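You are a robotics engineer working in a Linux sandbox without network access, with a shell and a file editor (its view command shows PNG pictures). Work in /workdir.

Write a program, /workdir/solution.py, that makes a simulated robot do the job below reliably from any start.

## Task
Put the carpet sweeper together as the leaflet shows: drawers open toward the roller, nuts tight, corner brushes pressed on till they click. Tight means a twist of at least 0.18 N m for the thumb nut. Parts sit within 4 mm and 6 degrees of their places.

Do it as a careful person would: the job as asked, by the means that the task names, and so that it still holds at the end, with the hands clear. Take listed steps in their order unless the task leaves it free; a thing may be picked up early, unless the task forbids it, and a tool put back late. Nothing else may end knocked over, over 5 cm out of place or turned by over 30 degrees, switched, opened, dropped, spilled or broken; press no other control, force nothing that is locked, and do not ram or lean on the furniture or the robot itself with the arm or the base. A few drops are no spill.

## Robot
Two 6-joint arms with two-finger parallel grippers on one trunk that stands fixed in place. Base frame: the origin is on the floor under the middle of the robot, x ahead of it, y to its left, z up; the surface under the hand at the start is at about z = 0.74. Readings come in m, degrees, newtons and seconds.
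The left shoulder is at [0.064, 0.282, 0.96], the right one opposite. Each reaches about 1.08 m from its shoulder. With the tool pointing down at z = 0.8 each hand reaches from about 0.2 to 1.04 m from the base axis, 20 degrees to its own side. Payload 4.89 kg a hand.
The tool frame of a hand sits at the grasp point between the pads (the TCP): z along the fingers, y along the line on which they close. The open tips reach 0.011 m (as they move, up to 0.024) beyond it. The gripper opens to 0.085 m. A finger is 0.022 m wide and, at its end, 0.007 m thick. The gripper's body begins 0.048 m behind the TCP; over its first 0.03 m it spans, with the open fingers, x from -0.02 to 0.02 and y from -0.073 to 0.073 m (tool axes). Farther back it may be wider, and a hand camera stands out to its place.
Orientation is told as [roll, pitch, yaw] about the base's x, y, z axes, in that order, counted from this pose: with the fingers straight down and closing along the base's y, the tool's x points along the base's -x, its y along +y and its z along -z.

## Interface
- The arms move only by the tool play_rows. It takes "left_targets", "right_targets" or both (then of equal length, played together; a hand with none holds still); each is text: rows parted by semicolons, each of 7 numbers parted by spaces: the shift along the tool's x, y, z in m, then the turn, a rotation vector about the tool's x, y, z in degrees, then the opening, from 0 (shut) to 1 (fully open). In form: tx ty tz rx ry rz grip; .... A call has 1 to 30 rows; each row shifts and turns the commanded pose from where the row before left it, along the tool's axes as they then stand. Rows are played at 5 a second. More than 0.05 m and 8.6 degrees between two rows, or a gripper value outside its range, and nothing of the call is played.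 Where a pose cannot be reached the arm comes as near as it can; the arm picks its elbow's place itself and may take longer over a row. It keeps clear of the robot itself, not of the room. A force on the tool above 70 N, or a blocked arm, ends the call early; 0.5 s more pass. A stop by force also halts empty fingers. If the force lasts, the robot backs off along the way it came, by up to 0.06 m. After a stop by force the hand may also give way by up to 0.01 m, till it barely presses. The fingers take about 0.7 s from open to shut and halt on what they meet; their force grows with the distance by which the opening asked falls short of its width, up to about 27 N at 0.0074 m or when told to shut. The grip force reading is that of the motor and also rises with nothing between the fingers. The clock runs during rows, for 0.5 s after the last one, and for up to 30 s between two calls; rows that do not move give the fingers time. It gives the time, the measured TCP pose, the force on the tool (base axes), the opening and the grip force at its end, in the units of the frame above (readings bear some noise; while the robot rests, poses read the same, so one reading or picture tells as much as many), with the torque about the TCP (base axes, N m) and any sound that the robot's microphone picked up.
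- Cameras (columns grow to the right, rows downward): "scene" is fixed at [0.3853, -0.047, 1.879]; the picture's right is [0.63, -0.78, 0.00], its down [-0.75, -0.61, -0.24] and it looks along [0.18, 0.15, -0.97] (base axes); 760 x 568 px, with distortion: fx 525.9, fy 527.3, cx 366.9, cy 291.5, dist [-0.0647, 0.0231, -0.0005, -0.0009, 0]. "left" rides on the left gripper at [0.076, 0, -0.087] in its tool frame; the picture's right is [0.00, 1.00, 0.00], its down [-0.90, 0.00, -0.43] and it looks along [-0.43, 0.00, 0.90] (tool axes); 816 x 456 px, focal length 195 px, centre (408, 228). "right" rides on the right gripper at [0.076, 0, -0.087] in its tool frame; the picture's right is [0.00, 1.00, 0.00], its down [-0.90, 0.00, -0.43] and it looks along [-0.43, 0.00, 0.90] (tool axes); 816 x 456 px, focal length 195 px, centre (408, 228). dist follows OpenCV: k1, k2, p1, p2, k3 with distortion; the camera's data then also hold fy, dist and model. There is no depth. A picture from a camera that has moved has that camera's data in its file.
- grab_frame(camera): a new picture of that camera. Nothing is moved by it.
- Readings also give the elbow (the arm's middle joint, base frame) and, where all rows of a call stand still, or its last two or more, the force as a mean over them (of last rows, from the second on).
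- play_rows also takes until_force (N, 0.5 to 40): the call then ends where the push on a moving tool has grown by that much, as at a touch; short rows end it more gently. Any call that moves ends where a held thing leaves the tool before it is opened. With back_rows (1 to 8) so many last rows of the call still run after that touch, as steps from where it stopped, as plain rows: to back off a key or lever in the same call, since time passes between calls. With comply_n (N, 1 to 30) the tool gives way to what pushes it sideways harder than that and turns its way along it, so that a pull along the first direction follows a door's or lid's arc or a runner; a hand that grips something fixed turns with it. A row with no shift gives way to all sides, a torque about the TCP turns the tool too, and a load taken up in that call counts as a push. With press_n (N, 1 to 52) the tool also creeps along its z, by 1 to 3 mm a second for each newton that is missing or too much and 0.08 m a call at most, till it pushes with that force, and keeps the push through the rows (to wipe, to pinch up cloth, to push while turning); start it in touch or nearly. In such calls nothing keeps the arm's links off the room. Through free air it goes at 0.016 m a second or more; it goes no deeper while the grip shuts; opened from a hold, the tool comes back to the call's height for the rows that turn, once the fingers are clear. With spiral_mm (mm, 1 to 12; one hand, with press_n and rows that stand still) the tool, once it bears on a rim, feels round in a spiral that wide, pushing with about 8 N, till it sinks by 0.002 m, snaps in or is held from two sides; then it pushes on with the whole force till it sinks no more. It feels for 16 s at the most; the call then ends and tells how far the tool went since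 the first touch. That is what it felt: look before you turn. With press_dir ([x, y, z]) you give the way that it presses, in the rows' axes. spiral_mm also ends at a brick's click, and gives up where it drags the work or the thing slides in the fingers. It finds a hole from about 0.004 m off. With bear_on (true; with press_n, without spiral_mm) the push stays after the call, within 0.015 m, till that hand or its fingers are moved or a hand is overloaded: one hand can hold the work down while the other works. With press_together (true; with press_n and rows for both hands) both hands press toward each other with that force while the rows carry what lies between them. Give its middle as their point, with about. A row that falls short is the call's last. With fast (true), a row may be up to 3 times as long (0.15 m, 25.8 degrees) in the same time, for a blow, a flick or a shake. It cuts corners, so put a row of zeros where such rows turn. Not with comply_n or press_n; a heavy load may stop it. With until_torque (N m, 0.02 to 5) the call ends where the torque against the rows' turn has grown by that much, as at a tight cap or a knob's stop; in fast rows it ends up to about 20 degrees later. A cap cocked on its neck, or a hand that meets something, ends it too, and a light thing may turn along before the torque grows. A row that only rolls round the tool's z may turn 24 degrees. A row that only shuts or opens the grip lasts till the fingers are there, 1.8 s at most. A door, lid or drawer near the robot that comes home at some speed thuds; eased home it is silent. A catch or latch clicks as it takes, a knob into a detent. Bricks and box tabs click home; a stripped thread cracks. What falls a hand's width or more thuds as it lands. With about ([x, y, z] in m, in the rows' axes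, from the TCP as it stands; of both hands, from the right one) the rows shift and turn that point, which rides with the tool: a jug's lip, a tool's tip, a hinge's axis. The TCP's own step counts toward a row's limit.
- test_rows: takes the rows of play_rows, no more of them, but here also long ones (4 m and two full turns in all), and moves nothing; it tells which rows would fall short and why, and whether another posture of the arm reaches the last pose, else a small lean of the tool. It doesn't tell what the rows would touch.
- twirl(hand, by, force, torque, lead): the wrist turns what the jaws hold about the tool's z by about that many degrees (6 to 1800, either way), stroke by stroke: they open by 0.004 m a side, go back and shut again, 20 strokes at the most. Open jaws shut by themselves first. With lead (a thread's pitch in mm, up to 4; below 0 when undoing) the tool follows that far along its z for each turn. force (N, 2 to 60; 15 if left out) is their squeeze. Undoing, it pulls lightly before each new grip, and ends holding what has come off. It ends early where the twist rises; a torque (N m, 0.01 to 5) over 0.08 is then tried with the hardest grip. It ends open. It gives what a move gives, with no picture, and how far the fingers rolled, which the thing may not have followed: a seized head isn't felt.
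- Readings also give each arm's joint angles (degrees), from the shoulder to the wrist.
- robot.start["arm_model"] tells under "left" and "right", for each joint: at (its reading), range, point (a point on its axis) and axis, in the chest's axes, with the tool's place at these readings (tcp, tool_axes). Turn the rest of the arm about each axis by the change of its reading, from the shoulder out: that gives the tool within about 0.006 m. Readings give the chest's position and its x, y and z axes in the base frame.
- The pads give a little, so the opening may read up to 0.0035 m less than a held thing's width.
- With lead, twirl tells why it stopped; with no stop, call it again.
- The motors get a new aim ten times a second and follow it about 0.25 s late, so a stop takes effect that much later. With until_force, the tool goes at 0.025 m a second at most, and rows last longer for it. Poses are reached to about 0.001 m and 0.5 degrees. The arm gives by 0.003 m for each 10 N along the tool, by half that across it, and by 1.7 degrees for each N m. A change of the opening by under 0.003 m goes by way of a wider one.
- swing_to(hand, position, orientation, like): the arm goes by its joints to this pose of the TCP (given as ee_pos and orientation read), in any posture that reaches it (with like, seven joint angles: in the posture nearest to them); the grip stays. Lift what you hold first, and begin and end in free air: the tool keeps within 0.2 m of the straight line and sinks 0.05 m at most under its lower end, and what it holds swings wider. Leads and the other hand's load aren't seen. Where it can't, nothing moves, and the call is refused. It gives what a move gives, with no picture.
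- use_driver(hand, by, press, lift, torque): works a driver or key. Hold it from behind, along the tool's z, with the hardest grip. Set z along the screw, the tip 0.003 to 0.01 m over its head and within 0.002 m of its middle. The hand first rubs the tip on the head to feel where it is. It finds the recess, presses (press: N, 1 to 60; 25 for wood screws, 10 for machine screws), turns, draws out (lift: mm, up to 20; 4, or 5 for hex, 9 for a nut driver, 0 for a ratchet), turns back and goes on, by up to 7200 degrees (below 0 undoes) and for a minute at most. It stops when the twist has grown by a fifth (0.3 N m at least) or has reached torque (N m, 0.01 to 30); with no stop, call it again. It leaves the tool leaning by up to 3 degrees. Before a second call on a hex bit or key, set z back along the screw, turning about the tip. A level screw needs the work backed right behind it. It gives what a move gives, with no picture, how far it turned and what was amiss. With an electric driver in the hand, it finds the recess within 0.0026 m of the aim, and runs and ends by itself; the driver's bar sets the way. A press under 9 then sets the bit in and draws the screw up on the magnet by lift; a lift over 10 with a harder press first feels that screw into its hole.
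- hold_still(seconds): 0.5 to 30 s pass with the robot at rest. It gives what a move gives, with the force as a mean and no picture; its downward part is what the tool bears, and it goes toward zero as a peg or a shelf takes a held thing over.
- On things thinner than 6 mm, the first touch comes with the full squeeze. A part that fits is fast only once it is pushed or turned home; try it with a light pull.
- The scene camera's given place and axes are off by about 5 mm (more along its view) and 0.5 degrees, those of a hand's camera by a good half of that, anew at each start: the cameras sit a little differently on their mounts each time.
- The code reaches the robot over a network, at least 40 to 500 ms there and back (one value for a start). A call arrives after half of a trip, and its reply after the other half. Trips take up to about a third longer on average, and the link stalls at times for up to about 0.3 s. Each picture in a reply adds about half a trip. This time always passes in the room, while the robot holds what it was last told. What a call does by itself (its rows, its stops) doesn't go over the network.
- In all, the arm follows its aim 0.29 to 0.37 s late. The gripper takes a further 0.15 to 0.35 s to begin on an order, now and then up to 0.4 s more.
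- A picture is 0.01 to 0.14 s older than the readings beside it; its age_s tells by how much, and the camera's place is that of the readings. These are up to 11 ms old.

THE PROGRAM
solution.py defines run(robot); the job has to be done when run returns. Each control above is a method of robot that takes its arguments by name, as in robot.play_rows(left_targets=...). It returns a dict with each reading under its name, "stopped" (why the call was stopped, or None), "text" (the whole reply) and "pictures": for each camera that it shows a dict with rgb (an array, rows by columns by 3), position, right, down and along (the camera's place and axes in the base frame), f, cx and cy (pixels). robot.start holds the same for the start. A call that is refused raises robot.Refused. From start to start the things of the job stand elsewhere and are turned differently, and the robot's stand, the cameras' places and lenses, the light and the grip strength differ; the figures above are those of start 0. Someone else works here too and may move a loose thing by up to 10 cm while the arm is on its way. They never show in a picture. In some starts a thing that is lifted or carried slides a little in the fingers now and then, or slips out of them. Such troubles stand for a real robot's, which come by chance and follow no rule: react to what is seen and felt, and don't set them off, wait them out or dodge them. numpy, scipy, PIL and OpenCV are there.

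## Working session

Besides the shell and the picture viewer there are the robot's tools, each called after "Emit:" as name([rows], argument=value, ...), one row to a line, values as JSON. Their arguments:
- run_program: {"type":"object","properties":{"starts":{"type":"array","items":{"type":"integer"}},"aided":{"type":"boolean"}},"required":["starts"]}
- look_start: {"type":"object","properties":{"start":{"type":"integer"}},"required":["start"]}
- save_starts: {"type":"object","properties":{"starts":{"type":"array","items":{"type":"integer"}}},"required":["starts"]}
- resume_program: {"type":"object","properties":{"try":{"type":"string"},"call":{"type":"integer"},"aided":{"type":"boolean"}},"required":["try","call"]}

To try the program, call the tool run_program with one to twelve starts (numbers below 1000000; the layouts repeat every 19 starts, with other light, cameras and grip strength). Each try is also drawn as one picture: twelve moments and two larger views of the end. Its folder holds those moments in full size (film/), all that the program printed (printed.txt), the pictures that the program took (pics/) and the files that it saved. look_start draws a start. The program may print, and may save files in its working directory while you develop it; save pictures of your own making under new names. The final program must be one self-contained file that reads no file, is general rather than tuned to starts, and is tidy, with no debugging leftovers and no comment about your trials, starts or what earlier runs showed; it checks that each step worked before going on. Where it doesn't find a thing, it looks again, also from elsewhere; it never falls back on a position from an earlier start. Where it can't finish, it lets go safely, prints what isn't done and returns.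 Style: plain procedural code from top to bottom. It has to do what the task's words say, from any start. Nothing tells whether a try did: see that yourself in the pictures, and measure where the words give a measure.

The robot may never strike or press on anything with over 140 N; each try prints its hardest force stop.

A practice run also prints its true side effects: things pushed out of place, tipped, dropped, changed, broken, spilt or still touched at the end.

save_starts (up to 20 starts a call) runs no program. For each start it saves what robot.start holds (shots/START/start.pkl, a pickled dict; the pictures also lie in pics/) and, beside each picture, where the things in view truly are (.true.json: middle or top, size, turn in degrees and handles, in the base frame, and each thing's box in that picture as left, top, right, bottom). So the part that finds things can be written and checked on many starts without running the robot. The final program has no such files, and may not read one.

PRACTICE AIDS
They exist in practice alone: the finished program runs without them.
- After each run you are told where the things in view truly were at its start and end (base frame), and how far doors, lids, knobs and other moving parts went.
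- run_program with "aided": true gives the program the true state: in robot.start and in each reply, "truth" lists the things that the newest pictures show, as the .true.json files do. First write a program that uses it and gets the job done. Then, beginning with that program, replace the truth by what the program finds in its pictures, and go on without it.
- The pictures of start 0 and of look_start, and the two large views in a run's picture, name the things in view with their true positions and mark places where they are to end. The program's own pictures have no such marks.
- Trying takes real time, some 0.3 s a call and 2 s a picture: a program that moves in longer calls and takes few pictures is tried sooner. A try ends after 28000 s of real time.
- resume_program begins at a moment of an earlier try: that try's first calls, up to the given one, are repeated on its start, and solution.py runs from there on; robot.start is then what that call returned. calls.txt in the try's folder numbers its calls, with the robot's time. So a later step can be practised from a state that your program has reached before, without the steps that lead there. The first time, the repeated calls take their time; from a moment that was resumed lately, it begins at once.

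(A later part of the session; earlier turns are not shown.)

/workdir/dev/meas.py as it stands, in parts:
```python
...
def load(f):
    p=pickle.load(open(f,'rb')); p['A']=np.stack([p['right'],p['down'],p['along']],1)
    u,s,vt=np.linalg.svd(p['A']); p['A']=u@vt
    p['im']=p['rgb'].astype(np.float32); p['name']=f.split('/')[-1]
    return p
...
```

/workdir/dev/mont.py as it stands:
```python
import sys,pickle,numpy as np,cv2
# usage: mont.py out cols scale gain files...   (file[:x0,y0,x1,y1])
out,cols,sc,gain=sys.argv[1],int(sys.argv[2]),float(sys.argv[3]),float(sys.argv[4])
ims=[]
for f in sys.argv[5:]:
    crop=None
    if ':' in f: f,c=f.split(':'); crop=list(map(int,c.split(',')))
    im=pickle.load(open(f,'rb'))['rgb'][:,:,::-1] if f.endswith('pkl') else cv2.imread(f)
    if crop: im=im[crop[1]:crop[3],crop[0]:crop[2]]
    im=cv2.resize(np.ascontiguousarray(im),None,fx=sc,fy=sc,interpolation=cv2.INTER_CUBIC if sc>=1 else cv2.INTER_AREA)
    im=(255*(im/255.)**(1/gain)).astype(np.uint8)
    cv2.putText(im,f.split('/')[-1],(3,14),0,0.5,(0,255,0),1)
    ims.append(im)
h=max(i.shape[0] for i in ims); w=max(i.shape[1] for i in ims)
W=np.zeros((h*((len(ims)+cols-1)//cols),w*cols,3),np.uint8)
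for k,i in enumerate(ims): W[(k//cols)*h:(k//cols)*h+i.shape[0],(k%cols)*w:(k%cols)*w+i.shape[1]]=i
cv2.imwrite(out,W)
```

View /workdir/start0/pics/000_scene.png

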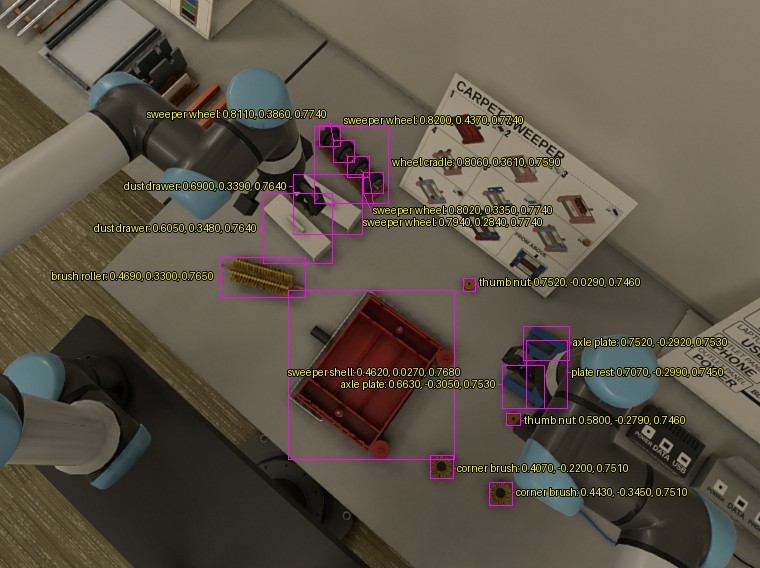

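```bash
cd /workdir && python3 dev/mont.py v/a.png 2 1 1.3 runs/002_start0/a{1,2,3,4}.pkl runs/002_start0/b{0,1}.pkl && python3 dev/mont.py v/b.png 2 1 1.3 runs/003_start0/s{0,3,6,9,12,14}.pkl && python3 - <<'E'
import json,glob
for k in range(19):
    T={}
    for f in glob.glob(f'shots/{k}/pics/*.true.json'):
        for t in json.load(open(f))['things']:
            T[(t['name'],tuple(t['centre']))]=t
    s=''
    for nm,ab in(('sweeper shell','S'),('brush roller','R'),('dust drawer','D'),('wheel cradle','C'),('plate rest','P'),('thumb nut','N'),('corner brush','B')):
        for (n,c),t in T.items():
            if n==nm: s+=f" {ab}({c[0]*100:.0f},{c[1]*100:.0f}"+(f",{t['yaw']:.0f})" if ab not in 'NB' else ')')
    print(k,s)
E
```

```text
0  S(46,3,3) R(47,33,24) D(60,35,-95) D(69,34,-85) C(81,36,-100) P(71,-30,-82) N(58,-28) N(75,-3) B(41,-22) B(44,-34)
1  S(81,8,-90) R(67,37,1) D(54,23,-72) D(79,37,-112) N(78,-27) N(55,5) B(78,-36) B(55,-9)
2  S(66,-2,-89) R(50,25,-19) D(62,26,81) D(70,27,-90) P(74,-30,-90) N(49,-34) N(63,-24) B(44,-16) B(59,-32)
3  S(65,-1,-89) R(49,28,2) D(58,25,-97) D(70,29,-92) P(71,-30,-101) N(58,-31) N(42,-17) B(48,-25) B(38,-31)
4  S(66,6,-91) R(41,26,14) D(55,39,-94) D(66,36,-87) C(79,40,-86) P(66,-20,-94) N(50,-13) N(44,-11) B(43,5) B(48,-24)
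5  S(75,-13,-90) R(53,14,24) D(70,16,-64) D(81,16,-90) C(90,16,-90) N(55,-53) N(70,-34) B(66,-48) B(56,-15)
6  S(78,-3,-91) R(69,24,11) D(56,8,-101) D(81,25,-90) P(82,-33,-89) N(65,-37) N(54,-5) B(55,-18) B(50,-26)
7  S(82,-1,-91) R(57,23,29) D(76,27,40) D(83,44,-164) P(85,-33,-100) N(71,-26) N(72,-35) B(62,-11) B(65,-26)
8  S(64,3,-92) R(49,32,7) D(60,35,-72) D(71,31,-85) P(74,-26,-87) N(51,-25) N(62,-23) B(35,-14) B(47,-17)
9  S(61,3,-91) R(49,32,23) D(63,34,-76) D(89,44,62) C(75,37,-100) P(75,-29,-101) N(60,-38) N(58,-22) B(50,-37) B(52,-25)
10  S(82,-13,-88) R(72,14,-7) D(89,40,-169) D(84,18,-95) P(90,-40,-90) N(78,-51) N(62,-25) B(71,-38) B(60,-6)
11  S(70,-7,-86) R(60,22,-2) D(67,20,-90) D(76,21,-93) P(80,-34,-90) N(52,-7) N(69,-50) B(61,-34) B(49,-36)
12  S(71,3,-90) R(49,28,9) D(62,35,-92) D(74,31,-101) P(76,-28,-87) N(42,-5) N(59,-34) B(58,-18) B(40,-23)
13  S(42,-3,0) R(52,27,-12) D(62,36,-98) D(69,14,63) P(70,-27,-97) N(43,-32) N(79,-1) B(48,-23) B(55,-36)
14  S(75,-6,-88) R(60,24,18) D(72,20,-102) D(80,20,-90) N(55,-15) N(60,-29) B(52,-47) B(52,-3)
15  S(72,-2,-91) R(51,27,-34) D(48,4,-102) D(65,28,75) C(82,28,-91) N(63,-25) N(54,-13) B(55,-25) B(53,-36)
16  S(72,3,-91) R(47,27,-23) D(58,31,-87) D(72,29,-64) C(84,32,-88) N(46,-17) N(53,-4) B(52,-26) B(64,-16)
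17  S(76,-2,-96) R(55,16,3) D(72,24,-100) D(81,24,-90) P(76,-34,-86) N(58,-30) N(62,-22) B(54,-10) B(50,-28)
18  S(52,-4,81) R(56,25,-18) D(67,28,-91) D(77,1,-126) P(80,-30,-90) N(61,-25) N(77,-15) B(63,-36) B(52,-32)
```

View /workdir/v/a.png

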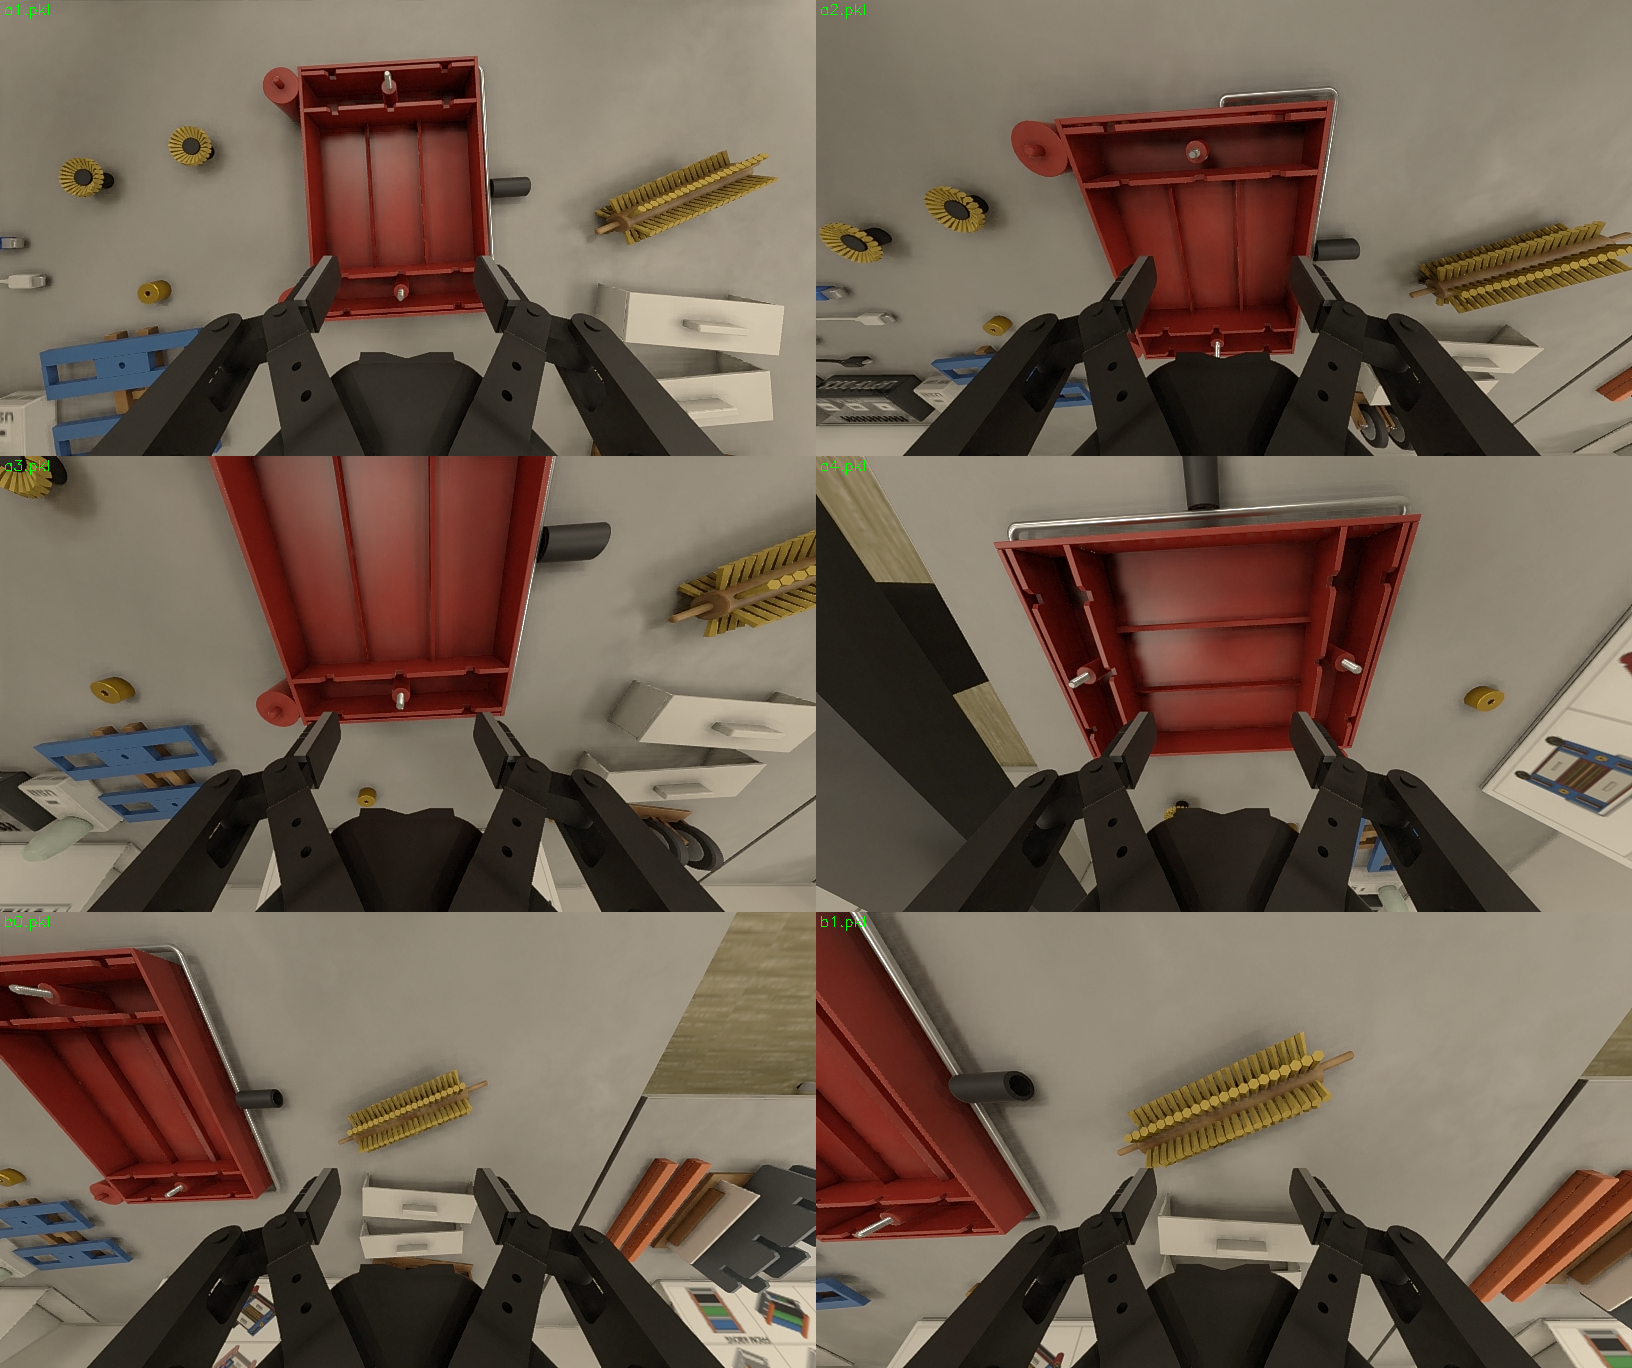

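View /workdir/v/b.png

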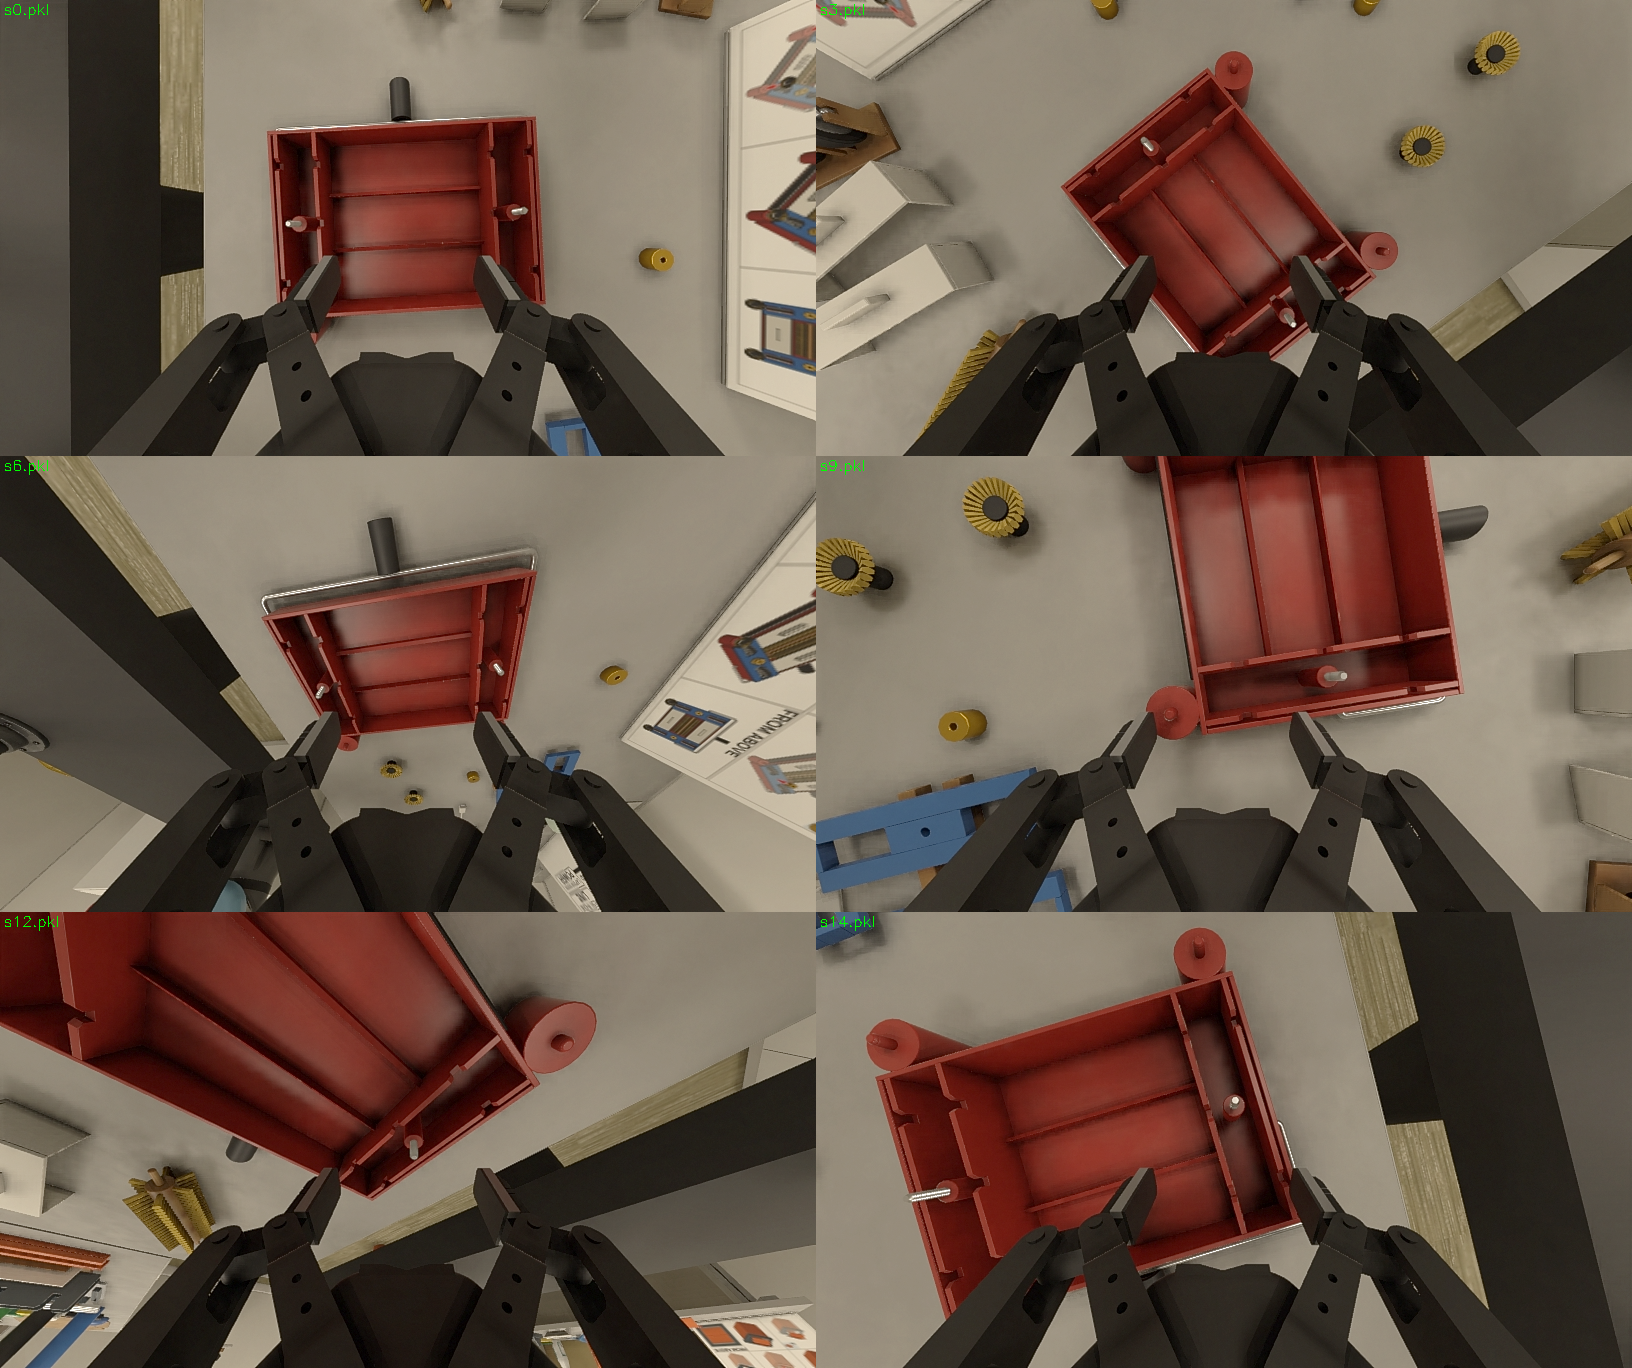

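```bash
cd /workdir && python3 dev/mont.py v/a.png 2 1 1.3 runs/003_start0/d{0,1,2,3}.pkl runs/003_start0/w{0,1}.pkl && python3 dev/mont.py v/b.png 2 1 1.3 runs/007_start0/w0{a,c,e,g}.pkl runs/007_start0/dA{a,e}.pkl
```

```text
(no output)
```

View /workdir/v/a.png

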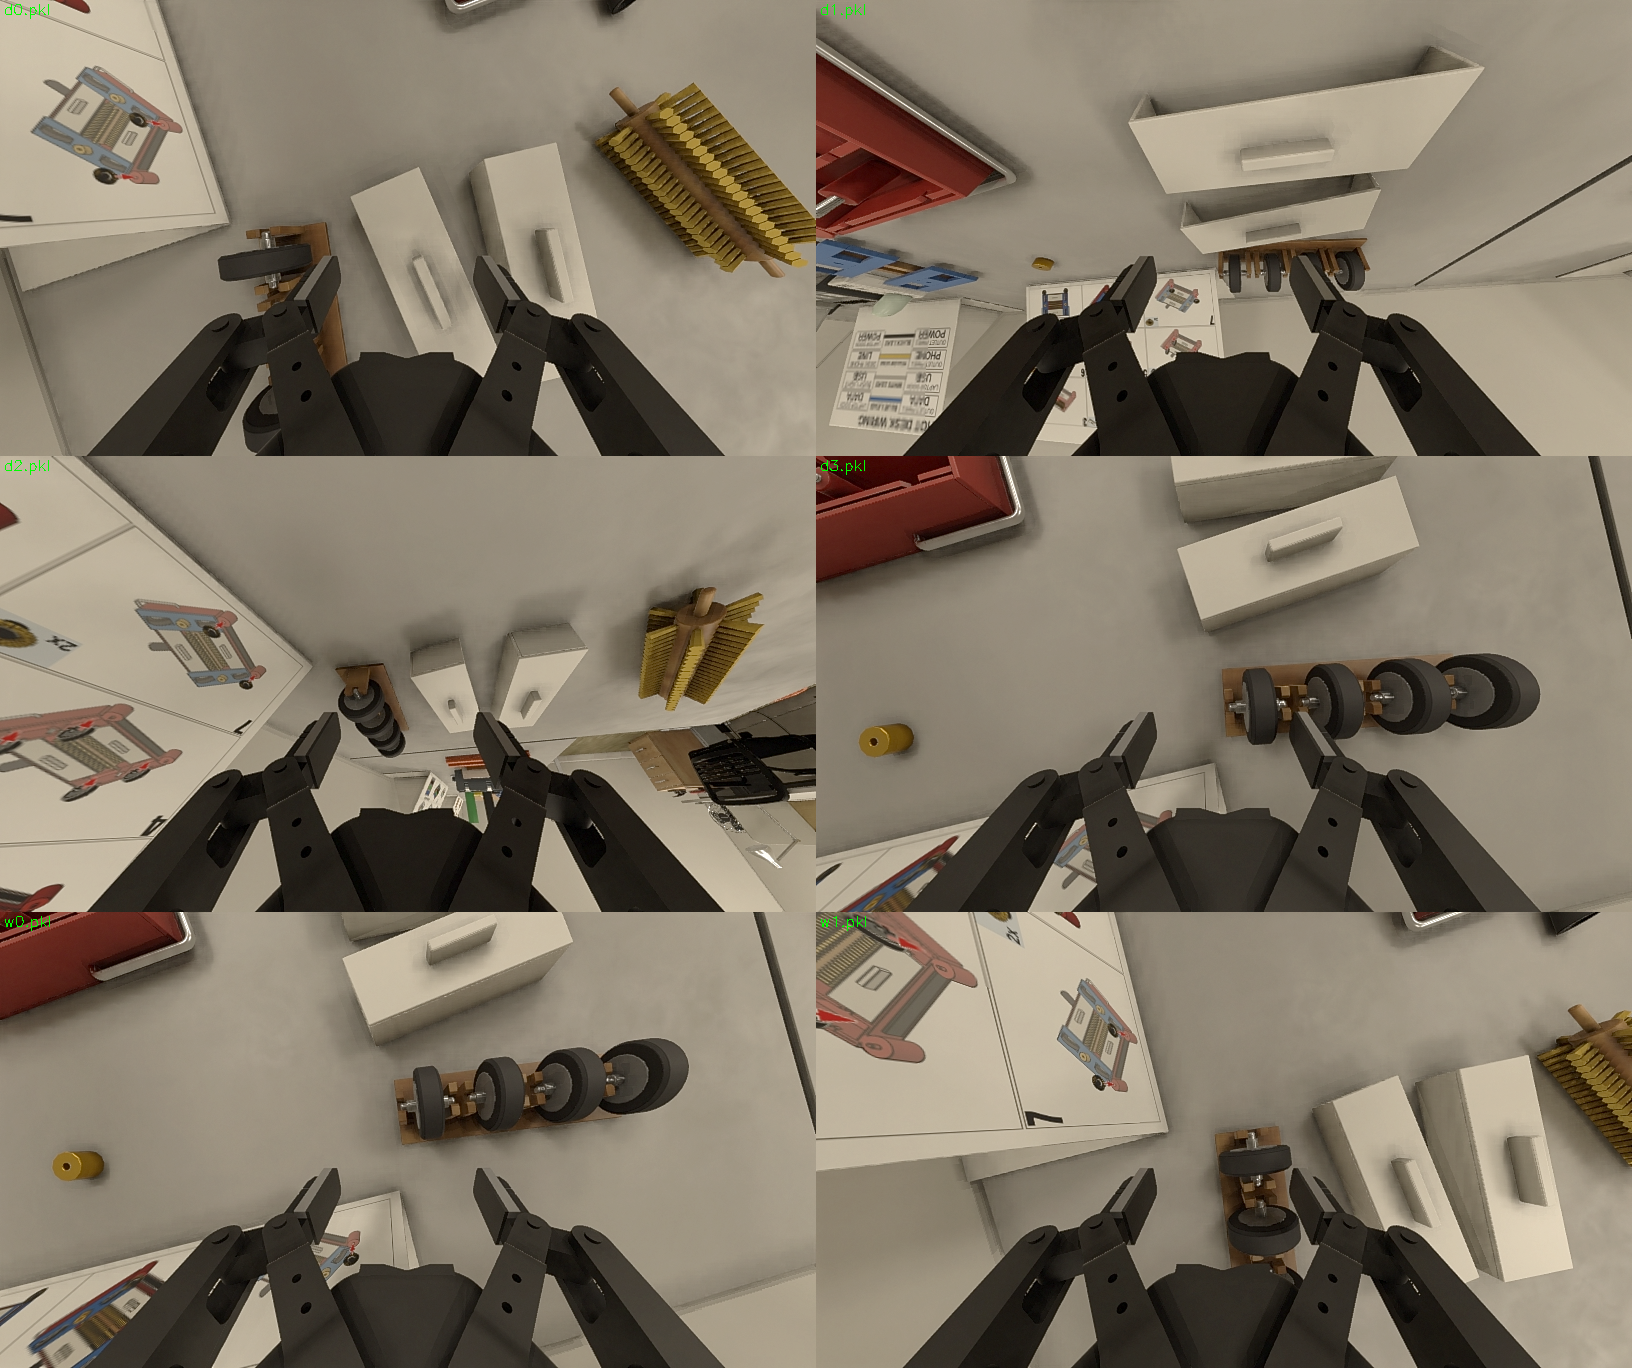

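View /workdir/v/b.png

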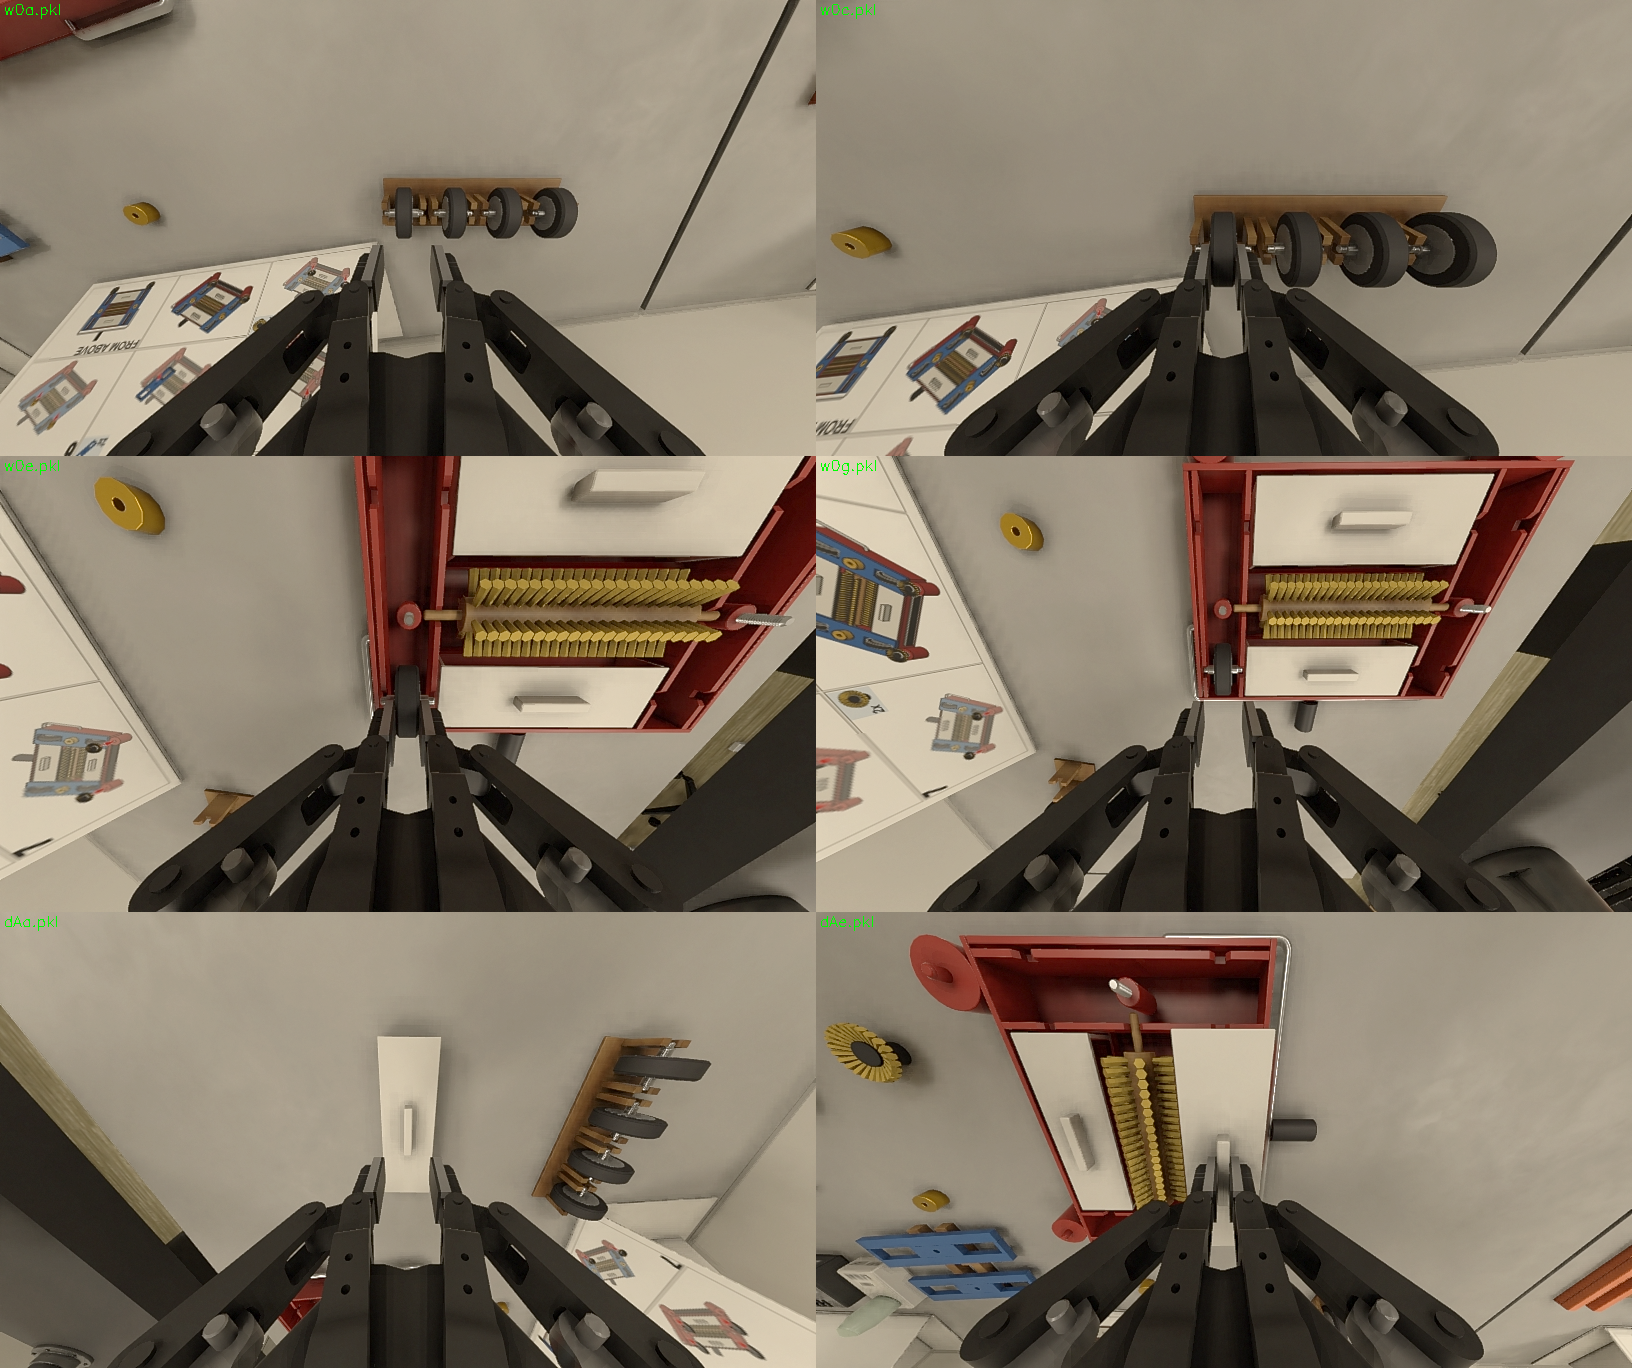

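```bash
cd /workdir && ls shots/1/pics; python3 dev/mont.py v/a.png 4 0.6 1.0 $(for k in 1 2 3 4 5 6 7 8 9 10 11 12 13 14 15 16 17 18; do ls shots/$k/pics/*left.png; done) && python3 dev/mont.py v/b.png 4 0.6 1.0 $(for k in 1 2 3 4 5 6 7 8 9 10 11 12 13 14 15 16 17 18; do ls shots/$k/pics/*right.png; done)
```

```text
000_left.json
000_left.png
000_left.true.json
000_right.json
000_right.png
000_right.true.json
000_scene.json
000_scene.png
000_scene.true.json
```

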